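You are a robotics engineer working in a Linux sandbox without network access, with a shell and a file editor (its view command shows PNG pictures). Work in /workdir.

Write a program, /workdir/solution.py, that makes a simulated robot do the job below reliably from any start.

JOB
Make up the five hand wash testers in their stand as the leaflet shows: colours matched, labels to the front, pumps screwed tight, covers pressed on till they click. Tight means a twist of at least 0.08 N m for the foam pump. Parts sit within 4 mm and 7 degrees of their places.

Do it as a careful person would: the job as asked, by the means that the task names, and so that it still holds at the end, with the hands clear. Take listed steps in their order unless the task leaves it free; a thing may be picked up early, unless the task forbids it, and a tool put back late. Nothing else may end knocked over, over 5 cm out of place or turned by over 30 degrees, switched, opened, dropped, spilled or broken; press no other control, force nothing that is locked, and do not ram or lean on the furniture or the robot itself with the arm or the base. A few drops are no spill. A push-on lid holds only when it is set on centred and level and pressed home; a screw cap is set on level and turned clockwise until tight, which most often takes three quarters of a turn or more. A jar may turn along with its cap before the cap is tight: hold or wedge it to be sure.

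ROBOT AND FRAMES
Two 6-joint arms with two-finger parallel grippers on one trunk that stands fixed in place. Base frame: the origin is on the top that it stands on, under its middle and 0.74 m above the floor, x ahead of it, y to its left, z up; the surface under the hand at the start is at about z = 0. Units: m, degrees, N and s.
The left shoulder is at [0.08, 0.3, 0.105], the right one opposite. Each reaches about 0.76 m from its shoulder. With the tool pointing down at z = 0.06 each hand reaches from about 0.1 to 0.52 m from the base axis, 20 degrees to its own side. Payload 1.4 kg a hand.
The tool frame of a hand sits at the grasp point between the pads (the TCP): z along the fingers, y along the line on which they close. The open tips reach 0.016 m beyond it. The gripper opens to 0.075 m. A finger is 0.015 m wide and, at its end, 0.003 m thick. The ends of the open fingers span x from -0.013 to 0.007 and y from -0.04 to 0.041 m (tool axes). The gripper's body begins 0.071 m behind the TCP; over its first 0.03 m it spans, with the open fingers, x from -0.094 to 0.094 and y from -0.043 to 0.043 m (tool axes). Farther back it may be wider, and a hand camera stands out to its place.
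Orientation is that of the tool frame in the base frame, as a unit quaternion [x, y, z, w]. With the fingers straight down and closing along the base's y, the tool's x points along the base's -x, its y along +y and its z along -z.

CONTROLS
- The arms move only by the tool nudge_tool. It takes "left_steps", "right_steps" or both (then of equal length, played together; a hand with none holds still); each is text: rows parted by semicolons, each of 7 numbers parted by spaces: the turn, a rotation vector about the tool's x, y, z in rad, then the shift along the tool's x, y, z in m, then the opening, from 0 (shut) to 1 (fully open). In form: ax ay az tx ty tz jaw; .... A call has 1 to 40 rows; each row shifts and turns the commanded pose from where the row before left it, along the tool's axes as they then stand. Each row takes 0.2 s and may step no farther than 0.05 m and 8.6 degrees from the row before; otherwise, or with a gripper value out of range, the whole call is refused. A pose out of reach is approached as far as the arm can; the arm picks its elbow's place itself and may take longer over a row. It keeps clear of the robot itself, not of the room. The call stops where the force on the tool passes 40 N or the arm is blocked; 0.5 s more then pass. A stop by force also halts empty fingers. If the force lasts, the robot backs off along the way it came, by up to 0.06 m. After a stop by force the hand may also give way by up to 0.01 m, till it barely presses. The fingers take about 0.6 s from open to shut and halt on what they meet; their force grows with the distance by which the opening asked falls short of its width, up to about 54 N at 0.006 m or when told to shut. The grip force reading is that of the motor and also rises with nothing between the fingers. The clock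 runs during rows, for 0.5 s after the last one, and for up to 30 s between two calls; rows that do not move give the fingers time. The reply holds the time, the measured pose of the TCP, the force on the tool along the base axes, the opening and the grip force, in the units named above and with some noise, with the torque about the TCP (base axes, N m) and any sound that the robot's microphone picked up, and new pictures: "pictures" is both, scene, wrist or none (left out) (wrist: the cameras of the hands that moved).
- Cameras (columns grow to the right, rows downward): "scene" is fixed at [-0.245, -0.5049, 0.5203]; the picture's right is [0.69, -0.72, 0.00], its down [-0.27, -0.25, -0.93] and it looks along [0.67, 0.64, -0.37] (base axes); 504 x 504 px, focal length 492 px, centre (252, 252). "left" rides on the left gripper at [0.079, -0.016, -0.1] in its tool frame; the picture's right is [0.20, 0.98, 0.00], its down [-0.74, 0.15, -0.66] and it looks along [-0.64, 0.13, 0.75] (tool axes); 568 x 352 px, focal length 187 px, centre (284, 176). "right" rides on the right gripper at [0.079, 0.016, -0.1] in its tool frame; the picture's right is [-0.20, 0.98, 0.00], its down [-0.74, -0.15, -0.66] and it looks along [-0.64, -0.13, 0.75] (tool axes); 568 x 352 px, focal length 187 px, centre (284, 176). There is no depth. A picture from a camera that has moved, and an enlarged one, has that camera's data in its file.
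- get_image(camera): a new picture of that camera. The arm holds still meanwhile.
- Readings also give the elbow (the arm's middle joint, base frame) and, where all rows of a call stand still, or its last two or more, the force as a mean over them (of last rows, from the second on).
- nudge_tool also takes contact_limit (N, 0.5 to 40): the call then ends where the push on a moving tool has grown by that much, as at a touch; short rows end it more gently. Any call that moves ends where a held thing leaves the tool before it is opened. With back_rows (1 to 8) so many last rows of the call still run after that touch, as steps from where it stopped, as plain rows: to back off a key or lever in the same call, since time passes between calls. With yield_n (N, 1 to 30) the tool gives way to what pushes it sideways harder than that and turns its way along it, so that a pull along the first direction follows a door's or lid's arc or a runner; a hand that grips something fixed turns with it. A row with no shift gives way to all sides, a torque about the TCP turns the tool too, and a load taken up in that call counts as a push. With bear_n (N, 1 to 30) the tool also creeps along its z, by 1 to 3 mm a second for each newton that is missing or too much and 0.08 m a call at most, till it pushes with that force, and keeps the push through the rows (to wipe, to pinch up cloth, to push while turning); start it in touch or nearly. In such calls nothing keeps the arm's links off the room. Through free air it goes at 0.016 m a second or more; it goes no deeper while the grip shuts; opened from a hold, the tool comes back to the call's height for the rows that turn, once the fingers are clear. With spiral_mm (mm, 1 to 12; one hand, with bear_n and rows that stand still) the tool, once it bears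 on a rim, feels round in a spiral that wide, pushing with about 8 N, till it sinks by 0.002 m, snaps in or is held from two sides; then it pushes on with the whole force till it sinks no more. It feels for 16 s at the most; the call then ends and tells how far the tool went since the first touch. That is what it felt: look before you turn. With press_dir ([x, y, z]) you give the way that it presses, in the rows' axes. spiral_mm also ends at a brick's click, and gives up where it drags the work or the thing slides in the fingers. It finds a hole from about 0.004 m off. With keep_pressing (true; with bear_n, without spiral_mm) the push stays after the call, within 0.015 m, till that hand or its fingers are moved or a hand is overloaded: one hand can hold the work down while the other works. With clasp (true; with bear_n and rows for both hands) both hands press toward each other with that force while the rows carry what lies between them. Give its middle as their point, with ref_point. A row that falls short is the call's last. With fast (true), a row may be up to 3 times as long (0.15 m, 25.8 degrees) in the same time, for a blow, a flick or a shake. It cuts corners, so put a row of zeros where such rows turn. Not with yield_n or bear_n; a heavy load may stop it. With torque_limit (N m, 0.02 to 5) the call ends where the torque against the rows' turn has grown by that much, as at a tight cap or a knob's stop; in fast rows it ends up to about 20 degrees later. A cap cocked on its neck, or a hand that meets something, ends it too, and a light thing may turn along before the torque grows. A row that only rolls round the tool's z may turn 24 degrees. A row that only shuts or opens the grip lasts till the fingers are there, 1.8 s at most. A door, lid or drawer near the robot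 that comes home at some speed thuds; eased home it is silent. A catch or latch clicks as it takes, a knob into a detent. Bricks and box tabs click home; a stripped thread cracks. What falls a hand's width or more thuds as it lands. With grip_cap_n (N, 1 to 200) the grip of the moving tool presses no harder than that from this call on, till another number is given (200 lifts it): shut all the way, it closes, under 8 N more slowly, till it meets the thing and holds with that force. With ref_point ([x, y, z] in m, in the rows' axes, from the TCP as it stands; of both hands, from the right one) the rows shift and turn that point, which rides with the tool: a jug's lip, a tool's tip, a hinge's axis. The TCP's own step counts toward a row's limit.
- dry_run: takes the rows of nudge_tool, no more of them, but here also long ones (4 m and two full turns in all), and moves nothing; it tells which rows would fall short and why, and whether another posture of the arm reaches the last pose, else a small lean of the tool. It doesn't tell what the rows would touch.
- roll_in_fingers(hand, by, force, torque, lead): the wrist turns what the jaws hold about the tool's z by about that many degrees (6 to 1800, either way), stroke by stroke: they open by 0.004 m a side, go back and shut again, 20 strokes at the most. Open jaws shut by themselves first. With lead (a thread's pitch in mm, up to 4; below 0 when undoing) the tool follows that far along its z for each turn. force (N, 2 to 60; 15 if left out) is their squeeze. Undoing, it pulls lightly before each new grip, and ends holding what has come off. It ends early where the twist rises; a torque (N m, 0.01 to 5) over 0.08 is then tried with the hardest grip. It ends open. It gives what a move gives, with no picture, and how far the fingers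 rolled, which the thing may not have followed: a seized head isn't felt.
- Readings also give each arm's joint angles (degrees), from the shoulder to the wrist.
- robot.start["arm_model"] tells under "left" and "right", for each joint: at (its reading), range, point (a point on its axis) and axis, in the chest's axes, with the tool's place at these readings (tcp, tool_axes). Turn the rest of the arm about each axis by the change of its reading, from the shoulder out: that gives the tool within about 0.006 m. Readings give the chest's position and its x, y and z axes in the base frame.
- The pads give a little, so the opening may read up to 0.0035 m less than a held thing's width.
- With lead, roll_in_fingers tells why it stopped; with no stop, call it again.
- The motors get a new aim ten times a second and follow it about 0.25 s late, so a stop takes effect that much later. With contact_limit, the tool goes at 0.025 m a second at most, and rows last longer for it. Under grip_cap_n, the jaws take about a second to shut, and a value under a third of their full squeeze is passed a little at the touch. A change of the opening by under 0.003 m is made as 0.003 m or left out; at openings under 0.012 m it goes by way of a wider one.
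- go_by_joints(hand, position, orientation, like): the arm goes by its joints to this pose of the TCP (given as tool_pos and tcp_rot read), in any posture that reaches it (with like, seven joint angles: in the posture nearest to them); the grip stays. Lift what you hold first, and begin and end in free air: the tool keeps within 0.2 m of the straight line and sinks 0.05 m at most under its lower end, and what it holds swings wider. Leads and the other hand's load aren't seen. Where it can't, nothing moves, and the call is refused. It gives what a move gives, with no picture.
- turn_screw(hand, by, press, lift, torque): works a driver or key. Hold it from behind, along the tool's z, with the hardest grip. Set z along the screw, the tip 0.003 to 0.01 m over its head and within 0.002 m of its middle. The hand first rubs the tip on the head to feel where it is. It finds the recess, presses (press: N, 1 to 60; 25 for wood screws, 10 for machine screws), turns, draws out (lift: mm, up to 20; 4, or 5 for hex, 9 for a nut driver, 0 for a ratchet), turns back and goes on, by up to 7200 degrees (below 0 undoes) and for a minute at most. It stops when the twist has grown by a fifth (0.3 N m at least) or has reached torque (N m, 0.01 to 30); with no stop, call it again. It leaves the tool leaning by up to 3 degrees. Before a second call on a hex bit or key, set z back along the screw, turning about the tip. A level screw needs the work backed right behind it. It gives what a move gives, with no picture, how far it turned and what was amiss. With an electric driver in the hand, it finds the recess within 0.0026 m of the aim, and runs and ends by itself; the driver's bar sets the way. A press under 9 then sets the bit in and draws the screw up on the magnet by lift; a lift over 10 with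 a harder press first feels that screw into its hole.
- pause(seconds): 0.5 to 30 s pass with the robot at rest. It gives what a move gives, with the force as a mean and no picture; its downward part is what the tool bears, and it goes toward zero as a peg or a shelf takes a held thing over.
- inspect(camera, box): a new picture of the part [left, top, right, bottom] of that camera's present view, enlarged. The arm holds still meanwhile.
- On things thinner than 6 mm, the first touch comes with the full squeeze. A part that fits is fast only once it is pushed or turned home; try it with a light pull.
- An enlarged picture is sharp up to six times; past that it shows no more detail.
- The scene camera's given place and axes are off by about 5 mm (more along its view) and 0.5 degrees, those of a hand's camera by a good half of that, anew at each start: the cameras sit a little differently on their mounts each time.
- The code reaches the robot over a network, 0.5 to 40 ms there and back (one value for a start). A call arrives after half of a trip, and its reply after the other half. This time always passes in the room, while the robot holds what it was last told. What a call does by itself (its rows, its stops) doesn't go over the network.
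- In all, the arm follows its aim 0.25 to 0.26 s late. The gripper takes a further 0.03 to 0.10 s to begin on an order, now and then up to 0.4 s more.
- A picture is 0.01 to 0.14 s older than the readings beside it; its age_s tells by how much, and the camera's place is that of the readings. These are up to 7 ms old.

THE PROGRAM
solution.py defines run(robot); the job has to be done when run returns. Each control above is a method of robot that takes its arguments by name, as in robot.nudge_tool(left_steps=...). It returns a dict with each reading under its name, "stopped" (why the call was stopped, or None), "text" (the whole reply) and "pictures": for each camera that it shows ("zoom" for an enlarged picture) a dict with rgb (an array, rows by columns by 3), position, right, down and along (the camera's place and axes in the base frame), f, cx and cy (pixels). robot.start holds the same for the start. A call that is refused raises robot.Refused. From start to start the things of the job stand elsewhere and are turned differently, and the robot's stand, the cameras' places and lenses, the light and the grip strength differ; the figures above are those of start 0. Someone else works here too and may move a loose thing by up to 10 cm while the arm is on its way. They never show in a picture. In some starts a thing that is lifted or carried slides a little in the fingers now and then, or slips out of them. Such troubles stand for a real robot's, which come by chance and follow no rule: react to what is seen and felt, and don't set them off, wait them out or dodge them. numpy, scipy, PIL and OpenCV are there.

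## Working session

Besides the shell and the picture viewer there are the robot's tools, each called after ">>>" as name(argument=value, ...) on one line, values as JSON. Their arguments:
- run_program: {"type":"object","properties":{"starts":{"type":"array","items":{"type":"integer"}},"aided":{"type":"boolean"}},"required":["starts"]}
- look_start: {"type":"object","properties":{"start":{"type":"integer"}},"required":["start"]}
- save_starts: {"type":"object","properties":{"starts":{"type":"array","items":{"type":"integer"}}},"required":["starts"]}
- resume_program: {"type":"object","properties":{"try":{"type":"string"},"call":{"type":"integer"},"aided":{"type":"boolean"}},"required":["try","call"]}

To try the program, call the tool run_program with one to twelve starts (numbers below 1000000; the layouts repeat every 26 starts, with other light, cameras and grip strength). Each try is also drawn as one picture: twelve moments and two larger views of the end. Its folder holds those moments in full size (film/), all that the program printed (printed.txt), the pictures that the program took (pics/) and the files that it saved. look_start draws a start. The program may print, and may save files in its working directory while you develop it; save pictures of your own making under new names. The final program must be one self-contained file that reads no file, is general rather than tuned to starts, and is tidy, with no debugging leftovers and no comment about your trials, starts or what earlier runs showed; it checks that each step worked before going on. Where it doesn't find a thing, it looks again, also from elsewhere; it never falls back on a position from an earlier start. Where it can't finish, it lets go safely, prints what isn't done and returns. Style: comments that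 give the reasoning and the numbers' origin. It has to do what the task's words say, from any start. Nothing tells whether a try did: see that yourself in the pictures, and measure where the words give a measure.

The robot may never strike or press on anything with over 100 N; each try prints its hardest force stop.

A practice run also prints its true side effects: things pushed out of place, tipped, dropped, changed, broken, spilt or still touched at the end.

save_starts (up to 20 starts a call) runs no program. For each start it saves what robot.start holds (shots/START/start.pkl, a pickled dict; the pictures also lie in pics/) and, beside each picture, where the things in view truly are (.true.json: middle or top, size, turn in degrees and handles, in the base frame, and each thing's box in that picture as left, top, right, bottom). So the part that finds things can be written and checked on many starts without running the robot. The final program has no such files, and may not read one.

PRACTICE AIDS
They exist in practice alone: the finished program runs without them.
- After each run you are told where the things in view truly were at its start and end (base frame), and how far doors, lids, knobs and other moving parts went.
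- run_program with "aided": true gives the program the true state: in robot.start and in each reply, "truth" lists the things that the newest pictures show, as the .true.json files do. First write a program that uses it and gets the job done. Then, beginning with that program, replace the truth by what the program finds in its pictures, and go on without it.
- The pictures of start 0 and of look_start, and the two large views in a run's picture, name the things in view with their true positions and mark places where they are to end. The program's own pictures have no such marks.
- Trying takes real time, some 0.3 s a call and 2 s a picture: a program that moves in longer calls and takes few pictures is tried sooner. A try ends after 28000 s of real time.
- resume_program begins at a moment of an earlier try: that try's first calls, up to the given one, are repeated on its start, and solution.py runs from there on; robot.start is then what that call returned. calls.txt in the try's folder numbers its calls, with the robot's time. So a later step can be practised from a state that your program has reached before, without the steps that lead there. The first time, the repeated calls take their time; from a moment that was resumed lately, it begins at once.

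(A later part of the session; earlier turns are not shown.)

```bash
cd /workdir && cat src/75_world.py src/85_survey.py
```

```text
# ---------------------------------------------------------------- the work top as seen

TURN_ABOUT = standing(0, 0, 0, math.pi)
END_OVER = pose(COVER_TOP, rot((math.pi, 0, 0)))


def patch(xs, y, zs):
    return np.array([(x, y, z) for x in xs for z in zs]) * MM


def grown(thing, margin):
    """The corners of a box round a thing, with a margin."""
    return place(thing.frame, list(itertools.product(*zip(thing.shape.low - margin, thing.shape.high + margin))))


class World:
    """The robot, the things of the job, and all looking at them."""

    def __init__(self, robot):
        self.robot, self.belief = robot, Belief()
        first = robot.start["pictures"]
        self.balance = {name: grey_balance(data["rgb"]) for name, data in first.items()}
        self.whole = {name: Picture(data, 1) for name, data in first.items()}
        lenses = {name: picture.frame for name, picture in self.whole.items()}
        self.camera = self.belief.admit(Thing(None, lenses["scene"]), [5 * MM, 5 * MM, 8 * MM] + [0.5 * DEG] * 3)
        self.arms = [Arm(robot, side, self.belief, lenses[side]) for side in ("left", "right")]
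        self.arms[1].partner, self.arms[0].partner = self.arms
        self.stand, self.rack = Thing(STAND, np.eye(4), name="stand"), Thing(RACK, np.eye(4), name="rack")
        self.bottles = [Part(BOTTLES, colour, self.stand) for colour in COLOURS]
        self.pumps = [Part(PUMPS, bottle.colour, bottle) for bottle in self.bottles]
        self.covers = [Part(COVERS, pump.colour, pump) for pump in self.pumps]
        self.parts, self.spots, self.surroundings = self.bottles + self.covers + self.pumps, TOP, []
        self.things = [self.belief.admit(thing, np.zeros(6)) for thing in [self.stand, self.rack] + self.parts]

    def known(self, but=None):
        return [thing for thing in self.things if thing.found and thing is not but]

    def lay(self, thing, frame, shift_mm, turn_deg):
        """Takes a thing to rest by itself at about this place. Even on the flat, a pump can have various slants."""
        self.belief.put(thing, frame)
        height, lean = (shift_mm, turn_deg) if thing.askew else (0.2, 0.15)
        self.belief.doubt(thing, (shift_mm, shift_mm, height), (lean, lean, turn_deg))
        if thing.shape is PUMP:
            slant = (1, 1, 0) if thing.upright else (0, 2.5, 0)
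            self.belief.doubt(thing, (0.5, 0.5, 0.5), slant, thing.frame @ pose(thing.kind.grip))
        thing.found = True

    def stack(self, part, posture):
        """Takes a part to be on its base, about in this posture from its seat. Only a pump can lean much there."""
        lean = 4 if part.kind is PUMPS else 2
        self.belief.put(part, part.goal @ posture, part.base)
        self.belief.doubt(part, (0.6, 0.6, 3), (lean, lean, 0) if part.kind.round else (0.7, 0.7, 1.5))
        part.found, part.askew = True, False

    def lose(self, part):
        self.belief.attach(part, None)
        part.found = part.fast = False

    def allow_for_touches(self, wanted=None):
        """Any touch can shift the stand a little, and the part that a hand is after."""
        self.belief.doubt(self.stand, (0.4, 0.4, 0.01), (0.01, 0.01, 0.15))
        if wanted and wanted.parent is None:
            self.belief.doubt(wanted, (1, 1, 0.02), (0.02, 0.02, 1.5))

    # ---- pictures

    def shoot(self, arm=None, focus=None):
        """A picture from a hand or from the scene camera; with a focus, enlarged to just hold these points."""
        name = arm.side if arm else "scene"
        if focus is None:
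            return self.develop(self.robot.get_image(camera=name)["pictures"][name], arm)
        whole = self.mount(self.whole[name], arm)
        pixels = np.clip(whole.project(focus)[0], 0, whole.extent)
        half = whole.extent / 2 * np.clip(1.15 * (np.ptp(pixels, axis=0) / whole.extent).max(), 1 / 6, 0.9)
        middle = np.clip((pixels.max(0) + pixels.min(0)) / 2, half, whole.extent - half)
        box = np.round(np.r_[middle - half, middle + half]).astype(int).tolist()
        return self.develop(self.robot.inspect(camera=name, box=box)["pictures"]["zoom"], arm)

    def close_views(self, eyes, focus):
        """Enlarged pictures of some points from each hand, or the scene camera (None), that can see a part of them."""
        wholes = [self.mount(self.whole[arm.side if arm else "scene"], arm) for arm in eyes]
        return [self.shoot(arm, focus) for arm, whole in zip(eyes, wholes) if whole.sees(focus).mean() > 0.1]

    def develop(self, data, arm=None):
        return self.mount(Picture(data, self.balance[arm.side if arm else "scene"]), arm)

    def mount(self, picture, arm):
        """Ties a picture to its camera as that now stands."""
        picture.camera = arm.lens if arm else self.camera
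        picture.frame, picture.replies = picture.camera.frame, [each.reply for each in self.arms]
        picture.screens = [thing for each in self.arms for thing in each.body if thing is not picture.camera]
        picture.screens += [thing for thing in self.surroundings
                            if thing.shape.distance(place(inverse(thing.frame), picture.frame[None, :3, 3]))[0] > 10 * MM]
        return picture

    def recall(self, picture):
        """Sets the arms, in the belief, as they stood for an earlier picture."""
        for arm, reply in zip(self.arms, picture.replies):
            if reply is not arm.reply:
                arm.read(reply)
        picture.frame = picture.camera.frame

    def fit(self, *pictures):
        """Corrects the belief by pictures of one moment and tells how well each thing's outline was met.

        If little fits, the first one's camera may be far off and is searched for; if that fails too,
        the pictures are not used.
        """
        things, saved = self.known(), self.belief.save()
        for search in (False, True):
            start = coarse_correction(self.belief, pictures[0], things) if search and pictures else None
            support = self.belief.fit(pictures, things, things, start)
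            if share_met(sum(support.values(), np.zeros(2))) > 0.3:
                return support
            self.belief.restore(saved)
        for picture in pictures:
            picture.frame = picture.camera.frame
        return {thing: counts * (1, 0) for thing, counts in support.items()}

    def read_faces(self, *pictures):
        """Weighs up what outlines don't tell: where the stand has its tags, a bottle its label, a cover its shut end."""
        for picture, thing in itertools.product(pictures, [self.stand] + self.bottles + self.covers):
            if thing.found:
                sign, reverse = (self.top_sign, END_OVER) if thing.shape is COVER else (self.front_sign, TURN_ABOUT)
                thing.facing += sign(picture, thing, thing.frame) - sign(picture, thing, thing.frame @ reverse)
                if thing.facing < 0:
                    self.reverse(thing, reverse)

    def paint_at(self, picture, points, look, but):
        """The paint's share at those of the points that are in view."""
        return look_up(picture.share(look), picture.project(points[picture.sees(points, self.known(but))])[0])

    def front_sign(self, picture, thing, frame):
        """Above 0 if the -y face, with the thing at frame, looks like a front; below 0 if it looks plain."""
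        to_eye = picture.frame[:3, 3] - place(frame, thing.shape.middle + (0, thing.shape.low[1], 0))
        if unit(to_eye) @ frame[:3, 1] > -0.2:
            return 0.0

        def seen(points, look):
            return self.paint_at(picture, place(frame, points), look, but=thing)

        if thing is self.stand:
            tags = [patch(x / MM + np.arange(-20, 21, 8), -34.8, (11, 23)) for x in POCKET_X.values()]
            painted = sum(seen(tag, colour).sum() for tag, colour in zip(tags, COLOURS))
            return (painted - seen(np.vstack(tags), "wood").sum()) / 30
        # Paint above and below the label shows that nothing unknown hides the face.
        border, label = (seen(patch(range(-14, 15, 7), -15.7, zs), thing.colour) for zs in ((22, 68), (36, 44, 52, 60)))
        return (1 - 2 * label).sum() / 20 if len(border) >= 3 and border.mean() > 0.6 else 0.0

    def top_sign(self, picture, cover, frame):
        """Above 0 if the upper end, with the cover at frame, is evenly lit; below 0 if it is darker inside its rim."""
        to_eye = picture.frame[:3, 3] - place(frame, COVER_TOP)
        squarely = unit(to_eye) @ frame[:3, 2]
        rings = place(frame, [ring(0, radius, n=4) + COVER_TOP for radius in (6, 10, 13, 13.7, 14.4, 15.1)])
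        paint = self.paint_at(picture, rings[3], cover.colour, but=cover) if squarely > 0.3 else []
        if len(paint) < 14 or np.mean(paint) < 0.5:
            return 0.0
        # An open end's rim is brighter than its middle by a fifth or more. A view counts fully from 1 px a mm.
        colour = np.log(np.ptp(picture.sample(picture.project(rings)[0]), axis=2) + 4)
        rim = np.median(colour[2:].max(0) - colour[:2].mean(0))
        return np.clip(0.12 - rim, -0.5, 0.15) * min(squarely * picture.f * MM / size(to_eye), 1)

    def reverse(self, thing, half_turn):
        """Gives a thing half a turn in the belief; its outline, and what rides on it, stay put."""
        for rider in self.things:
            if rider.parent is thing:
                rider.state = half_turn @ rider.state
        thing.state, thing.origin, thing.facing = thing.state @ half_turn, thing.origin @ half_turn, -thing.facing
        P, M = self.belief.P, own_axes(half_turn)
        P[thing.slot, :] = M @ P[thing.slot, :]
        P[:, thing.slot] = P[:, thing.slot] @ M.T

    # ---- searching

    def try_places(self, thing, frames, pictures, shift_mm=5, turn_deg=8):
        """Fits the thing from each of the frames. Returns the best share of its outline met, and where."""
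        saved, was_found, best = self.belief.save(), thing.found, (0.0, None)
        for frame in frames:
            self.lay(thing, frame, shift_mm, turn_deg)
            share = share_met(self.belief.fit(pictures, [thing], self.known())[thing])
            if thing.shape is PUMP and not thing.upright and not thing.askew:
                self.lay(thing, along_tube(thing.frame, pictures), 2, 2)
                share = share_met(self.belief.fit(pictures, [thing], self.known())[thing])
            best = max(best, (share, thing.frame), key=FIRST)
            self.belief.restore(saved)
        thing.found = was_found
        return best

    def spots_near(self, thing, within):
        return self.spots[np.linalg.norm((self.spots - place(thing.frame, thing.shape.middle))[:, :2], axis=1) < within]

    def find(self, part, pictures, least, ways):
        """Takes the best place for a part, if at least that share of its outline is met there.

        The ways are tried until one fits well: 1 the proper way up, 2 also lying, 3 also askew near its last place.
        """
        known, best = self.known(but=part), (least, None, False)
        for k, rest in enumerate(part.kind.rests if ways > 1 else part.kind.rests[:1]):
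            if best[0] < 0.7 or best[1] is None:
                postures = yaws(rest, 15) if k else rest[None] if part.kind.round else yaws(rest, 20, 180)
                part.askew = False
                share, frame = self.try_places(part, guesses(part, postures, pictures, known, self.spots), pictures)
                best = max(best, (share, frame, False), key=FIRST)
        if ways > 2 and best[0] < 0.7:
            part.askew = True
            share, frame = self.try_places(part, guesses_askew(part, pictures, known, self.spots_near(part, 0.35)), pictures)
            # With more freedom anything fits a little better.
            best = max(best, (0.85 * share, frame, True), key=FIRST)
        _, frame, part.askew = best
        if frame is not None:
            self.lay(part, frame, 2.5, 4)
            part.facing = 0.0

    def vacant(self, part, picture):
        """Whether the picture has a clear view of the part's place, and none of its paint is there."""
        body = part.shape.painted[0]
        points = place(part.frame, body.centre + 0.7 * (body.coarse - body.centre))
        paint = self.paint_at(picture, points, part.colour, but=part)
        return len(paint) > 0.7 * len(points) and paint.mean() < 0.15

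    def relocate(self, thing, share, pictures, within):
        """Looks near its place for a thing whose outline was poorly met. True if it now fits clearly better."""
        stills = [picture.still() for picture in pictures]
        turned_by = [0] if thing.shape in (PUMP, COVER) and thing.upright else range(-40, 41, 5)
        postures = np.array([standing(0, 0, 0, a * DEG) for a in turned_by]) @ shifted(thing.frame, -thing.frame[:3, 3] * (1, 1, 0))
        frames = guesses(thing, postures, stills, self.known(but=thing), self.spots_near(thing, within))
        saved = self.belief.save()
        frame = self.try_places(thing, [thing.frame] + frames, stills)[1]
        if frame is not None:
            self.lay(thing, frame, 3, 4)
            if share_met(self.fit(*pictures)[thing], 5) > max(0.45, share + 0.12):
                return True
        self.belief.restore(saved)
        return False

    def follow_up(self, pictures, support, wanted):
        """Deals with loose things that are not where they were. Someone may have moved one by 10 cm."""
        for thing, counts in support.items():
            share, before = share_met(counts, 5), thing.frame
            if thing in (self.stand, self.rack):
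                if share < 0.15 and counts[0] > 80 and self.relocate(thing, share, pictures, 0.12):
                    if np.abs(place(thing.frame, thing.shape.corners) - place(before, thing.shape.corners)).max() > 5 * MM:
                        raise Trouble(f"the {thing.name} has been moved")
            elif thing.parent is None and counts[0] > 8 and share < (0.5 if thing is wanted else 0.3):
                # A poor match alone may come from gloss or shade, or from something unknown in the way.
                if any(self.vacant(thing, picture) for picture in pictures) and share < 0.3:
                    thing.found = False
                elif thing is wanted and not self.relocate(thing, share, pictures, 0.04) and share < 0.15:
                    thing.found = False

    def find_stand(self, pictures):
        """Finds the stand in the picture that shows it best. That may be from a camera still degrees off."""
        saved, best = self.belief.save(), (0.0, None, None)
        for picture in pictures:
            self.recall(picture)
            before = self.belief.save()
            self.lay(self.stand, pocket_row(picture), 15, 5)
            counts = self.belief.fit([picture], [self.stand], self.known())[self.stand]
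            best = max(best, (share_met(counts, 100), self.belief.save(), picture), key=FIRST)
            self.belief.restore(before)
        self.stand.found, self.stand.facing = best[0] > 0.4, 0.0
        if self.stand.found:
            self.recall(best[2])
        self.belief.restore(best[1] if self.stand.found else saved)

    def count_pockets(self, pictures):
        """A stand that is taken to be one pocket farther along also fits fairly well: tries both ways."""
        here = self.stand.frame
        frames = [here @ pose((k * POCKET_PITCH, 0, 0)) for k in (0, -1, 1)]
        frame = self.try_places(self.stand, frames, pictures, 2, 0.5)[1]
        if size(gap(here, frame)[:3]) > POCKET_PITCH / 2:
            self.lay(self.stand, frame, 3, 1)
            self.stand.facing = 0.0

    def find_rack(self, pictures):
        """The rack lies along the pumps that hang in it; any of its five holes may be empty."""
        spots = np.array([p.frame[:3, 3] for p in self.pumps if p.found and p.upright and p.parent is None])
        if len(spots) >= 2:
            spots *= (1, 1, 0)
            along = np.linalg.svd(spots - spots.mean(0))[2][0]
            centres = [spots[0] + along * k * RACK_PITCH for k in range(-2, 3)]
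            frames = [standing(*c, math.atan2(along[1], along[0])) for c in centres
                      if np.abs((spots - c) @ along).max() < 2.5 * RACK_PITCH]
            share, frame = self.try_places(self.rack, frames, pictures, 3, 1.5)
            if share > 0.25:
                self.lay(self.rack, frame, 2, 1)


def share_met(counts, discount=15):
    """The share of an outline that was met by edges; a short outline counts for less."""
    return counts[1] / (counts[0] + discount)
# ---------------------------------------------------------------- looking round

# Left hand's x, y, z, heading and tilt; mirrored for the right. They lie above all the parts. The first four
# see the whole top between them, and turn the wrist enough to tell its joints' offsets apart.
LOOKOUTS = [(0.24, 0.24, 0.23, 0, 0), (0.35, 0.27, 0.3, -120, -30), (0.3, 0.03, 0.28, 40, -30), (0.2, 0.03, 0.3, 0, -20),
            (0.38, 0.3, 0.22, 0, 20), (0.27, 0.3, 0.25, 100, 0), (0.36, 0.08, 0.24, -90, -10), (0.3, 0.2, 0.28, -150, -10)]
PARKED = (0.21, 0.30, 0.30, 0, 40)


class Surveyor:
    """Moves the arms about to find the things."""

    def __init__(self, robot):
        self.world = World(robot)
        self.planner = Planner(self.world)
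        self.belief, self.arms = self.world.belief, self.world.arms
        self.parked = {arm: arm.eased(own_side(arm, *PARKED)) for arm in self.arms}
        self.lookouts = [(arm, arm.eased(own_side(arm, *view))) for view in LOOKOUTS for arm in self.arms]

    def shift(self, arm, choices):
        """Takes an arm round the other one to the first of these readings that it can get to."""
        for q in choices:
            way = [] if np.array_equal(q, arm.q) else self.planner.route(arm, q, arm.partner.body)
            if way:
                arm.rehearse(way)
                arm.follow(way)
            if way is not None:
                return bool(way)
        raise Trouble(f"the {arm.side} arm can't get out of the way")

    def park(self, arm):
        self.shift(arm, [self.parked[arm]])

    def travel(self, arm, path, part=None, frame=None):
        """Takes an arm to the first of the readings, with the other one clear of them all and watching the part."""
        way = self.planner.route(arm, path[0]) if arm.chain.room(np.array(path)).min() > 0 else None
        if way is None:
            raise Trouble(f"the {arm.side} arm has no clear way")
        if self.shift(arm.partner, self.planner.perches(arm, way + list(path), part, frame)) and part:
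            self.look(arm.partner)
        arm.rehearse(way + list(path))
        arm.follow(way)

    def view_from(self, arm, q):
        """A picture from a lookout, or from where the arm has got to if its way there fails."""
        try:
            self.travel(arm, [q])
        except Trouble as trouble:
            print(trouble)
        return self.world.shoot(arm)

    def look(self, arm, wanted=None):
        """Corrects the belief by a hand's whole picture, which also shows whether things have been moved,
        and by the other cameras' close views of a part that it is after."""
        world = self.world
        world.allow_for_touches(wanted)
        pictures = [world.shoot(arm)]
        if wanted:
            pictures += world.close_views([arm.partner, None], grown(wanted, 15 * MM))
        world.follow_up(pictures, world.fit(*pictures), wanted)
        world.read_faces(*pictures)

    def close_ups(self, arm, part):
        """Enlarged pictures of a part and of where it may get to. One camera judges distance badly, so all three are used."""
        self.world.allow_for_touches()
        near_goal = size(gap(part.frame, part.goal)[:3]) < 0.1
        frames = [part.frame, part.goal if near_goal else shifted(part.frame, -UP * SLIDE)]
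        return self.world.close_views([arm, arm.partner, None], np.vstack([place(T, part.shape.corners) for T in frames]))

    def examine(self, arm, part):
        """Corrects the belief by close views of a part, and tells how much of its outline they show."""
        pictures = self.close_ups(arm, part)
        if not pictures:
            return 0.0
        share = self.fit_in_hand(arm, pictures) if part is arm.held else share_met(self.world.fit(*pictures)[part])
        self.world.read_faces(*pictures)
        return share

    def fit_in_hand(self, arm, pictures):
        """A held part can slide along the pads and swing between them: it has, if that fits clearly better."""
        part, belief = arm.held, self.belief

        def trials():
            yield part.state, 0.5, 1.0
            if best[0] < 0.6:
                yield part.state, 4, 0.85
            if best[0] < 0.5:
                for frame in likeliest(part, arm.frame @ slid(part.state), pictures, self.world.known(part), 4):
                    yield inverse(arm.frame) @ frame, 4, 0.8

        saved, best = belief.save(), (-1, None)
        for part.state, amount, discount in trials():
            belief.doubt(part, np.array([1, 0.2, 1]) * amount, np.array([0.4, 1.6, 0.4]) * amount, arm.frame @ pose(PAD))
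            best = max(best, (discount * share_met(self.world.fit(*pictures)[part]), belief.save()), key=FIRST)
            belief.restore(saved)
        belief.restore(best[1])
        return best[0]

    def seen_on_base(self, arm, part, height, least):
        """Whether close views show a part on its base, about this high over its seat. If not, it is lost."""
        world, level = self.world, pose(UP * height)
        world.stack(part, level)
        pictures = self.close_ups(arm, part)
        saved, best = self.belief.save(), (-1, None)
        for posture in [level, *COCKED] if part.kind is PUMPS and height > THREAD / 2 else [level]:
            if best[0] < 0.65:
                world.stack(part, posture)
                best = max(best, (share_met(world.fit(*pictures)[part]), self.belief.save()), key=FIRST)
                self.belief.restore(saved)
        if best[0] > least:
            self.belief.restore(best[1])
            world.read_faces(*pictures)
        else:
            world.lose(part)
        return part.found

    def first_survey(self):
        world = self.world
        first = world.robot.start["pictures"]
        pictures = [world.develop(first["scene"])]
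        for arm in self.arms:
            # The fingers' outline tells where the camera sits on the hand.
            pictures.append(world.develop(first[arm.side], arm))
            self.belief.fit(pictures[-1:], arm.fingers, [])
        for arm in self.arms:
            arm.follow([arm.eased(shifted(arm.frame, (-0.02, 0, 0.09))), self.parked[arm]])
        for arm in self.arms:
            pictures += [self.view_from(arm, q) for each, q in self.lookouts[:8] if each is arm]
            # The right arm stays at its last lookout, where it hides least from the scene camera.
            if arm.side == "left":
                self.park(arm)
        pictures.append(world.shoot())
        world.find_stand(pictures[:1] + pictures[3:])
        for arm, q in self.lookouts[8:]:
            if not world.stand.found:
                pictures.append(self.view_from(arm, q))
                world.find_stand(pictures[-1:])
        if not world.stand.found:
            raise Trouble("the stand is not to be seen")
        # What is plain to see comes first, so that a doubtful match can't take another part's paint.
        for least, ways in ((0.6, 1), (0.55, 2), (0.4, 2), (None, None)):
            stills = []
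            for picture in pictures:
                world.recall(picture)
                world.fit(picture)
                world.read_faces(picture)
                stills.append(picture.still())
            world.count_pockets(stills)
            for part in world.parts:
                if least and not part.found:
                    world.find(part, stills, least, ways)
            if least and not world.rack.found:
                world.find_rack(stills)
            self.planner.fence_in(stills)
        return stills

    def look_round(self):
        """Looks from one place after another until no part is missing and each standing bottle's front is known."""
        world, stills = self.world, []

        def open_questions():
            return [part for part in world.parts if not part.sought
                    and (not part.found or (part.kind is BOTTLES and part.upright and part.facing < 1.5))]

        if not open_questions():
            return
        near = open_questions()[0].frame[:3, 3]
        views = sorted(self.lookouts, key=lambda view: size(view[0].forward(view[1])[:2, 3] - near[:2]))
        for arm, q in [(None, None)] + [(arm, None) for arm in self.arms] + views:
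            picture = world.shoot(arm) if q is None else self.view_from(arm, q)
            world.follow_up([picture], world.fit(picture), None)
            world.read_faces(picture)
            stills.append(picture.still())
            # The fewer the pictures, the better a match has to be.
            for part in open_questions():
                if not part.found and len(stills) > 2:
                    self.search(arm, part, stills, max(0.7 - 0.025 * len(stills), 0.4))
            if not open_questions():
                return
        for part in open_questions():
            part.sought = True

    def search(self, arm, part, stills, least):
        """Looks for a missing part in the pictures. One that was lost over its seat may well have fallen into it."""
        if part.moves and size(gap(part.frame, part.goal)[:2]) < 0.05:
            if any(self.seen_on_base(arm, part, part.kind.gates[-1, 0] * share, least) for share in (0.8, 0.2)):
                return
        self.world.find(part, stills, least, 3 if len(stills) > 4 else 2)
        self.world.read_faces(*stills)
```

```bash
cd /workdir && cat dev/ev.sh dev/tr.sh dev/pl.sh dev/log.py dev/full.py dev/m8.py; ls runs/039_start123
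```

```text
# dev/ev.sh RUN pattern [before]: events with context, compact
grep -v "   shift\|  measure \|  stop:\|  gate\|TRUE NEW" /workdir/runs/$1/trace.txt | grep -B${3:-1} -E "$2" | grep -v "^--" | sed -E 's/true-est/t-e/; s/ +/ /g; s/the commanded pose.*//; s/ facing [0-9.]+//; s/the (left|right) arm stopped: stopped in//; s/LOOKED ROUND from/LR/' | cut -c1-${W:-140}
# dev/tr.sh RUN pattern [after]: compact trace lines
grep -A${3:-0} -E "$2" /workdir/runs/$1/trace.txt | grep -v "tile\|leaflet\|^--" | sed -E 's/true-est/t-e/; s/ +/ /g; s/the commanded pose.*//' | cut -c1-${W:-170}
cd /workdir; n=$#; h=$(( (n+1)/2 )); (timeout 570 python3 dev/plan2.py "${@:1:h}" > /tmp/a.txt 2>&1 &  timeout 570 python3 dev/plan2.py "${@:h+1}" > /tmp/b.txt 2>&1; wait); cat /tmp/a.txt /tmp/b.txt | sed -E 's/ (p[lr][2-5]\.[0-9])\[w33 z70 t[0-4]?[0-9] [^]]*\]\]/ \1/g; s/ roll-?0.0[0-9]//g; s/ soft\[30 30 30 30 30\]//g; s/ s[0-9]+//g; s/ [bc][lr][01]\.[0-9]//g; s/ +/ /g; s/<<All five.*//' | cut -c1-420
import pickle,time
RESUME=None
class Logged:
    """practice only: records every call"""
    def __init__(s,robot):
        s.r=robot; s.start=robot.start; s.Refused=robot.Refused; s.calls=[]; s.truth=robot.start.get('truth'); s.t=0
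    def __getattr__(s,name):
        def call(**kw):
            if name=='nudge_tool': kw.setdefault('pictures','none')
            try: r=getattr(s.r,name)(**kw)
            except s.Refused as e: s.calls.append((name,kw,str(e))); raise
            s.t=r.get('time',s.t)
            if r.get('truth'): s.truth=r['truth']
            q=dict(r); q['pictures']={c:{k:v for k,v in p.items() if k!='rgb'} for c,p in r.get('pictures',{}).items()}
            s.calls.append((name,kw,q)); return r
        return call
    def dump(s): pickle.dump((s.start,s.calls,RESUME),open('log.pkl','wb'))
    def checkpoint(s,S):
        G={id(v):k for k,v in globals().items() if isinstance(v,(type,Shape,Kind,Thing))}
        class P(pickle.Pickler):
            def persistent_id(_,o): return 'robot' if o is s else G.get(id(o))
        with open(f'ck{len(s.calls)+s.base}.pkl','wb') as f: fs=S.__dict__.pop('first_survey',None); P(f).dump(S)
    base=0
    def n(s): return len(s.calls)+s.base
    def save(s,name,data): open(name,"wb").write(data)
    def resume(s,path):
        s.base=int(path.split('/ck')[-1][:-4]); return load_checkpoint(path,s)
def load_checkpoint(path,robot):
    class U(pickle.Unpickler):
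        def persistent_load(_,k): return robot if k=='robot' else globals()[k]
    S=U(open(path,'rb')).load()
    for a in S.arms:
        if not hasattr(a,'knuckles'):
            shoulder,elbow,wrist,hinge=a.chain.points[1:5]; crest=elbow+.06*unit(np.cross(np.cross(wrist-elbow,UP),wrist-elbow)); motor=hinge+.04*unit((hinge-wrist)@a.chain.axes[4]*a.chain.axes[4])
            a.knuckles=[(1,(shoulder+2*elbow)/3,.045),(2,elbow,.045),(3,hinge,.045),(3,motor,.035)]+[(2,p,.04) for p in np.linspace(crest,wrist,5)]
    return S
def mm(v,k=MM): return np.round(np.array(v,float)/k,1).tolist()
def mmdeg(g): return ' '.join(f'{v/MM:.1f}' for v in g[:3])+' / '+' '.join(f'{v/DEG:.1f}' for v in g[3:])
import traceback
NM={'bottle':'tester bottle','pump':'foam pump','cover':'pump cover'}
def instrument(robot,trace):
    def note(*a): trace.append(f'{robot.t:5.0f}s c{robot.n()} '+' '.join(map(str,a)))
    def tr(part):
        T=[t for t in (robot.truth or []) if t['name']==NM[part.kind.name]]
        if not T: return ''
        c=place(part.frame,part.shape.middle); t=min(T,key=lambda t:size(np.array(t['centre'])-c)); return f"true-est {mm(t['centre']-c)} z{t['centre'][2]} yaw{t['yaw']} tilt{t['tilt']}"
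    def wrap_(cls,name,before=None,after=None):
        f=getattr(cls,name)
        def g(s,*a,**k):
            if before: before(s,*a,**k)
            try: r=f(s,*a,**k)
            except Trouble as e:
                robot.why=str(e)
                if not hasattr(e,'told') and 'torque' not in str(e): e.told=1; note('!!',name,e)
                raise
            except Exception as e:
                if not hasattr(e,'told'): e.told=1; note('!!BUG',name,traceback.format_exc(limit=-3)); print('BUG')
                raise
            if after: after(s,r,*a,**k)
            return r
        setattr(cls,name,g)
    def tilt(T): return round(math.degrees(math.acos(min(1,-T[2,2]))))
    wrap_(Job,'advance',before=lambda s,parts: robot.checkpoint(s))
    wrap_(Handler,'take',lambda s,p,c: note('TAKE',p.name,c.arm.side,f'cost {c.cost:.1f} w {c.width/MM:.0f} tilt {tilt(p.frame@c.grasp)} lean {lean_of(p.frame)/DEG:.0f} facing {p.facing:.1f}',mm(p.frame[:3,3]),tr(p)),
          lambda s,r,p,c: note('  held',mm(c.arm.width),'share',robot.share,mmdeg(gap(pose(PAD),p.state@c.grasp@pose(PAD))),tr(p)))
    wrap_(Planner,'destination',after=lambda s,r,arm,*c,**k: note('  to','home' if r[0] else ('stopover',mm(r[1][:3,3]),round(lean_of(r[1])/DEG)),'tilt',tilt(r[1]@inverse(arm.held.state))))
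    def gate0(s,arm,*a): robot.mark=robot.n()
    wrap_(Handler,'pass_gate',gate0,lambda s,r,arm,spin,h,*tol: note('  gate',mm(h),'OK' if r else 'CAUGHT','n',(robot.n()-robot.mark)//4,mmdeg(gap(arm.held.goal@spin,arm.held.frame)),tr(arm.held)))
    wrap_(Handler,'measure',after=lambda s,r,arm,p,g: note('  measure',p.name,r if r is None else mm(r),'lean',round(lean_of(p.frame)/DEG),'share',round(share_met(robot.sup[p]),2),'twist',getattr(robot,'twist',None),tr(p)))
    wrap_(Job,'stroke',after=lambda s,r,arm,*a: robot.why and note('    stop:',robot.why[:110]),before=lambda s,*a: setattr(robot,'why',''))
    wrap_(Job,'screw',lambda s,p: note('SCREW',p.name),lambda s,r,p: note('  fast',p.fast))
    wrap_(Job,'press',lambda s,p: note('PRESS',p.name),lambda s,r,p: note('  fast',p.fast,'force',robot.peak))
    def lr0(s): robot.lr=(robot.n(),[p.name for p in s.world.things if not p.found],[(p.colour,round(p.facing,1)) for p in s.world.bottles if p.facing<1.5],[p for p in s.world.parts if not p.found])
    wrap_(Surveyor,'look_round',lr0,lambda s,r: robot.n()>robot.lr[0] and note('LOOKED ROUND from',*robot.lr[:3],[(p.name,p.found,mm(p.frame[:3,3]),round(lean_of(p.frame)/DEG),tr(p)) for p in robot.lr[3]]))
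    robot.share=0
    def fit1(s,r,*p): robot.sup=r
    wrap_(World,'fit',after=fit1)
    def ex0(s,arm,p): robot.st=p.state
    def ex1(s,r,arm,p):
        robot.share=round(float(r),2); g=gap(robot.st@pose(p.kind.grip),p.state@pose(p.kind.grip))
        if p is arm.held and (size(g[:3])>2.5*MM or size(g[3:])>4*DEG or r<.35): note('    slid',mmdeg(g),'share',robot.share,tr(p))
    wrap_(Surveyor,'examine',ex0,ex1)
    wrap_(World,'relocate',after=lambda s,r,t,share,*a: note('  RELOCATE',t.name,round(share,2),r))
    wrap_(Surveyor,'seen_on_base',after=lambda s,r,arm,p,*a: r or note('  NOT ON BASE',p.name,tr(p)))
    wrap_(Surveyor,'shift',after=lambda s,r,arm,c: r and note('   shift',arm.side,mm(arm.frame[:3,3])))
    wrap_(Job,'first_survey',after=lambda s,r: note('SURVEY',[t.name for t in s.world.things if not t.found],'wall',mm(s.planner.fixed[-1].shape.low[1]),'cpu %.0f'%time.process_time()))
    wrap_(Job,'finish',after=lambda s,r: note('END',[p.name for p in s.world.parts if not s.done(p)]))
    wrap_(Job,'work',after=None); wrap_(Job,'recover'); wrap_(Job,'work_through')
    seen=[]
    def shot(s,r,*a):
        hands=[arm.frame[:3,3] for arm in s.arms]
        for t in robot.truth or []:
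            c=np.array(t['centre']); old=[x for x in seen if x[0]==t['name']]
            if min([size(x[1]-c) for x in old]+[1])>.004:
                seen.append((t['name'],c))
                if t['name'] in list(NM.values())+['tester stand','pump holder'] and (t['name']!='foam pump' or abs(c[2]-.081)>.003) and old and robot.n()>22 and min(size(h-c) for h in hands)>.075 and not (RESUME and len(robot.calls)<12): note('  TRUE NEW',t['name'],mm(c),t['yaw'],t.get('tilt'))
    wrap_(World,'shoot',after=shot)
    def fu0(s,pic,sup,w): robot.was={p:(p.found,p.frame) for p in s.parts}
    def fu1(s,r,pic,sup,w):
        for p,(f,T) in robot.was.items():
            if f!=p.found or size(gap(T,p.frame)[:3])>2*MM: note('  MOVED',p.name,p.found,mmdeg(gap(T,p.frame)),sup.get(p),tr(p))
    wrap_(World,'follow_up',fu0,fu1)
    wrap_(World,'reverse',lambda s,t,h: robot.n()>31 and note('  FLIP',t.name,round(t.facing,2),tr(t) if t is not s.stand else ''))
    def sent(s,r,aims,**k):
        if s.opening==0: robot.twist=s.reading('ft_torque')[2]
        if s.opening==0 and not s.held and s.reading('contact_force')[2]>3: robot.peak=s.reading('contact_force')[2]
        h=[l for l in s.reply['text'].splitlines() if l.startswith('heard')]
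        if h: note('  ',h)
    robot.peak=0; wrap_(Arm,'send',after=sent)
    robot.moves=[]
    def f0(s,path,pace=1.0,free=True,**k): robot.f=(s.side,s.q.copy(),np.array(path[-1]),s.sag.copy(),free,pace,bool(s.held))
    wrap_(Arm,'follow',f0,lambda s,r,*a,**k: robot.moves.append(robot.f+(s.q.copy(),)))
    return note
def MAIN(J):
    if not RESUME: J.first_survey()
    J.work(); J.finish()
def run(robot):
    robot=Logged(robot); trace=[]; note=instrument(robot,trace); t0=time.process_time(); w0=time.time()
    try:
        if RESUME:
            J=robot.resume(RESUME)
            J.__dict__.setdefault('parked',{a:a.eased(own_side(a,*PARKED)) for a in J.arms}); J.__dict__.setdefault('lookouts',[(a,a.eased(own_side(a,*v))) for v in LOOKOUTS[:4] for a in J.arms])
            for p in J.world.parts: p.__dict__={**vars(Part(p.kind,p.colour,p.base)),**p.__dict__}
        else: J=Job(robot)
        MAIN(J)
    except Exception:
        trace.append(traceback.format_exc()); print(traceback.format_exc(limit=-2)[-500:])
    finally:
        robot.dump(); robot.save('trace.txt','\n'.join(trace).encode()+b'\n'); robot.save('moves.pkl',pickle.dumps(robot.moves)); robot.trace=trace; print('cpu %.0f wall %.0f'%(time.process_time()-t0,time.time()-w0))
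# practice only: opens the jaws during some carries
DROP={'bottle':2,'pump':1,'cover':2}; _D={'travel':False}
_send=Arm.send; _travel=Surveyor.travel
def _tr(s,arm,*a,**k):
    if 'rng' not in _D:
        rng=_D['rng']=np.random.default_rng(int(s.world.robot.start['pictures']['scene']['rgb'].sum()))
        _D['set']={f'{c} {kind}' for kind,n in DROP.items() for c in rng.permutation(COLOURS)[:n]}
    _D['travel']=arm
    try: return _travel(s,arm,*a,**k)
    finally: _D['travel']=None
def _sd(s,aims,**k):
    p=s.held
    if p is not None and _D['travel'] is s and p.name in _D['set'] and len(aims)>6:
        _D['set'].discard(p.name); n=_D['rng'].integers(2,min(len(aims)-3,9)); path=[s.aim]
        for a in aims[:n+3]: path+=s.steps(path[-1],a)
        (key,text),=s.as_text(path).items()
        rows=[r if i<n else ' '.join(r.split()[:6]+[str(min(1,(s.width+.008)/.075))]) for i,r in enumerate(text.split('; '))]
        s.heed(s.robot.nudge_tool(**{key:'; '.join(rows)},pictures='none')); s.aim,s.aim_known=s.q,False
        raise Stopped(f'DROP {p.name}')
    return _send(s,aims,**k)
Arm.send=_sd; Surveyor.travel=_tr
calls.txt
ck1051.pkl
ck1121.pkl
ck1166.pkl
ck1168.pkl
ck1213.pkl
ck1264.pkl
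ck127.pkl
ck1332.pkl
ck134.pkl
ck1359.pkl
ck1480.pkl
ck1519.pkl
ck154.pkl
ck1560.pkl
ck1579.pkl
ck1607.pkl
ck1637.pkl
ck1669.pkl
ck1730.pkl
ck1733.pkl
ck1736.pkl
ck178.pkl
ck1781.pkl
ck1791.pkl
ck1817.pkl
ck1834.pkl
ck1866.pkl
ck1876.pkl
ck1906.pkl
ck2029.pkl
ck2037.pkl
ck2061.pkl
ck2158.pkl
ck2197.pkl
ck2239.pkl
ck230.pkl
ck2301.pkl
ck2304.pkl
ck2307.pkl
ck2334.pkl
ck2387.pkl
ck2389.pkl
ck2468.pkl
ck2483.pkl
ck2513.pkl
ck259.pkl
ck2611.pkl
ck2643.pkl
ck2676.pkl
ck2678.pkl
ck2681.pkl
ck2728.pkl
ck294.pkl
ck31.pkl
ck385.pkl
ck466.pkl
ck493.pkl
ck540.pkl
ck583.pkl
ck626.pkl
ck657.pkl
ck660.pkl
ck663.pkl
ck666.pkl
ck683.pkl
ck697.pkl
ck711.pkl
ck73.pkl
ck731.pkl
ck744.pkl
ck756.pkl
ck758.pkl
ck761.pkl
ck764.pkl
ck767.pkl
ck770.pkl
ck773.pkl
ck776.pkl
ck779.pkl
ck784.pkl
ck788.pkl
ck790.pkl
ck795.pkl
ck799.pkl
ck803.pkl
ck893.pkl
ck928.pkl
ck975.pkl
ck98.pkl
film
film.png
log.pkl
moves.pkl
pics
printed.txt
solution.py
trace.txt
```

```bash
cd /workdir && W=130 bash dev/ev.sh 039_start123 "!!|TAKE" 0 | head -60; grep "TRUE NEW" runs/039_start123/trace.txt | grep -E "stand|holder" | head
```

```text
 42s c31 TAKE pink bottle left cost 0.0 w 46 tilt 0 lean 0 [198.6, 80.5, 0.1] t-e [-1.7, -2.6, 0.7] z0.044 yaw-124.0 tilt0
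 94s c53 !! send DROP pink bottle
 106s c73 TAKE pink bottle left cost 11.9 w 46 tilt 10 lean 90 [506.5, 270.6, 16.0] t-e [-1.3, -2.7, 0.0] z0.016 yaw-94.0 tilt90
 143s c94 !! send  row 7 (left hand): the held thing left the tool; 
 144s c98 TAKE pink bottle left cost 12.3 w 46 tilt 0 lean 90 [424.5, 304.9, 16.0] t-e [-0.9, -3.6, 0.0] z0.016 yaw159.0 tilt90
 186s c127 TAKE pink bottle right cost 7.7 w 46 tilt 30 lean 90 [204.6, -24.6, 16.1] t-e [-1.8, -2.4, -0.1] z0.016 yaw119.0 tilt90
 201s c134 !! follow_up the stand has been moved
 201s c134 TAKE pink bottle right cost 10.6 w 46 tilt 30 lean 90 [204.5, -24.4, 16.1] t-e [15.2, 59.5, -0.1] z0.016 yaw138.0 tilt9
 211s c138 !! take the pink bottle is not as it was
 230s c154 TAKE pink bottle right cost 7.1 w 46 tilt 40 lean 90 [212.3, 48.6, 16.0] t-e [-0.9, -2.8, -0.0] z0.016 yaw138.0 tilt90
 269s c178 TAKE yellow bottle left cost 0.8 w 32 tilt 10 lean 0 [246.2, 357.0, 0.5] t-e [-1.2, -4.0, 0.3] z0.044 yaw-80.0 tilt0
 317s c230 TAKE green bottle left cost 1.8 w 46 tilt 0 lean 0 [468.7, 115.8, -0.0] t-e [-2.6, -3.7, 0.8] z0.044 yaw135.0 tilt0
 349s c255 !! send DROP green bottle
 354s c259 TAKE green bottle left cost 10.3 w 32 tilt 20 lean 90 [437.6, 95.9, 22.9] t-e [-1.9, -2.3, 0.1] z0.023 yaw-1.0 tilt90
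 403s c294 TAKE green bottle right cost 4.8 w 32 tilt 40 lean 90 [286.9, -125.9, 22.9] t-e [-1.4, -0.8, 0.1] z0.023 yaw-90.0 tilt9
 540s c385 TAKE orange bottle left cost 4.9 w 22 tilt 30 lean 0 [568.7, 347.0, -0.4] t-e [-3.0, -2.9, 1.2] z0.044 yaw48.0 tilt0
 628s c453 !! follow_up the stand has been moved
 645s c466 TAKE orange bottle right cost 0.0 w 46 tilt 0 lean 0 [159.8, -50.3, 0.5] t-e [-1.7, -3.8, 0.2] z0.044 yaw-30.0 tilt0
 679s c493 TAKE blue bottle left cost 5.8 w 46 tilt 40 lean 0 [337.5, 425.3, 0.5] t-e [-2.5, -5.1, 0.3] z0.044 yaw180.0 tilt0
 714s c520 !! follow the left arm was held up
 736s c540 TAKE blue bottle left cost 6.3 w 46 tilt 40 lean 0 [338.0, 427.9, 0.7] t-e [-3.0, -4.6, 0.1] z0.044 yaw180.0 tilt0
 759s c563 !! follow the left arm was held up
 779s c583 TAKE pink bottle left cost 2.2 w 32 tilt 10 lean 0 [144.9, -92.8, 0.4] t-e [-2.2, -3.1, 0.4] z0.044 yaw50.0 tilt0
 821s c626 TAKE blue bottle left cost 6.7 w 46 tilt 50 lean 0 [338.2, 430.0, 0.6] t-e [-2.2, -4.6, 0.1] z0.044 yaw178.0 tilt0
 848s c650 !! send  row 4 (left hand): the held thing left the tool; 
 852s c653 !! send the blue bottle has slipped out
 854s c657 !! advance no hand can bring the blue bottle to its place
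 854s c660 !! advance no hand can bring the blue bottle to its place
 854s c663 !! advance no hand can bring the blue bottle to its place
 854s c666 TAKE yellow pump right cost 9.1 w 33 tilt 43 lean 101 [495.3, -272.8, 30.3] t-e [-0.5, -2.3, -0.9] z0.02 yaw-87.0 tilt1
 888s c682 !! take something is in the right hand's way
 890s c683 TAKE yellow pump right cost 10.6 w 33 tilt 43 lean 101 [495.4, -272.5, 30.2] t-e [-0.5, -2.4, -0.9] z0.02 yaw-87.0 tilt
 903s c696 !! take something is in the right hand's way
 905s c697 TAKE yellow pump right cost 12.0 w 33 tilt 43 lean 101 [495.4, -273.3, 30.1] t-e [-0.5, -2.2, -0.9] z0.02 yaw-87.0 tilt
 917s c710 !! take something is in the right hand's way
 919s c711 TAKE yellow pump right cost 13.3 w 4 tilt 18 lean 100 [495.4, -274.4, 30.1] t-e [-0.5, -1.7, -0.9] z0.02 yaw-87.0 tilt1
 940s c727 !! send  row 5 (right hand): the held thing left the tool; 
 942s c731 TAKE yellow pump right cost 12.1 w 19 tilt 30 lean 90 [503.1, -276.2, 16.8] t-e [-1.3, -2.9, 0.3] z0.017 yaw-89.0 tilt9
 957s c743 !! take something is in the right hand's way
 959s c744 TAKE yellow pump right cost 12.9 w 19 tilt 29 lean 89 [502.3, -277.5, 15.6] t-e [-0.5, -2.7, 0.5] z0.017 yaw-89.0 tilt9
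 970s c755 !! take something is in the right hand's way
 972s c756 TAKE yellow pump right cost 13.5 w 33 tilt 51 lean 89 [502.1, -277.2, 15.6] t-e [-0.3, -3.0, 0.5] z0.017 yaw-89.0 tilt9
 976s c758 !! follow the right arm was held up
 976s c758 TAKE yellow pump right cost 14.4 w 19 tilt 49 lean 89 [502.1, -277.2, 15.6] t-e [-0.3, -3.0, 0.5] z0.017 yaw-89.0 tilt9
 981s c761 !! follow the right arm was held up
 981s c761 TAKE yellow pump right cost 15.5 w 33 tilt 51 lean 89 [502.1, -277.2, 15.6] t-e [-0.3, -3.0, 0.5] z0.017 yaw-89.0 tilt9
 986s c764 !! follow the right arm was held up
 986s c764 TAKE yellow pump right cost 15.5 w 4 tilt 9 lean 89 [502.1, -277.2, 15.6] t-e [-0.3, -3.0, 0.5] z0.017 yaw-89.0 tilt90
 993s c767 !! follow the right arm was held up
 993s c767 TAKE yellow pump right cost 15.9 w 19 tilt 29 lean 89 [502.1, -277.2, 15.6] t-e [-0.3, -3.0, 0.5] z0.017 yaw-89.0 tilt9
 998s c770 !! follow the right arm was held up
 998s c770 TAKE yellow pump right cost 17.0 w 4 tilt 9 lean 89 [502.1, -277.2, 15.6] t-e [-0.3, -3.0, 0.5] z0.017 yaw-89.0 tilt90
 1004s c773 !! follow the right arm was held up
 1004s c773 TAKE yellow pump right cost 17.4 w 19 tilt 49 lean 89 [502.1, -277.2, 15.6] t-e [-0.3, -3.0, 0.5] z0.017 yaw-89.0 tilt
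 1010s c776 !! follow the right arm was held up
 1010s c776 TAKE yellow pump right cost 17.9 w 33 tilt 51 lean 89 [502.1, -277.2, 15.6] t-e [-0.3, -3.0, 0.5] z0.017 yaw-89.0 tilt
 1016s c779 !! follow the right arm was held up
 1016s c779 TAKE green pump right cost 2.8 w 33 tilt 31 lean 1 [470.2, -19.4, 13.8] t-e [-1.7, -3.2, 0.4] z0.065 yaw10.0 tilt0
 1021s c782 !! follow the right arm was held up
 1023s c784 TAKE orange pump right cost 2.9 w 33 tilt 11 lean 1 [470.3, -169.0, 13.8] t-e [-1.1, -3.3, 0.4] z0.065 yaw110.0 tilt0
  465s c339   TRUE NEW tester stand [265.0, -38.0, 17.0] -132.0 0
 2718s c1794   TRUE NEW tester stand [273.0, -45.0, 17.0] -135.0 0
```

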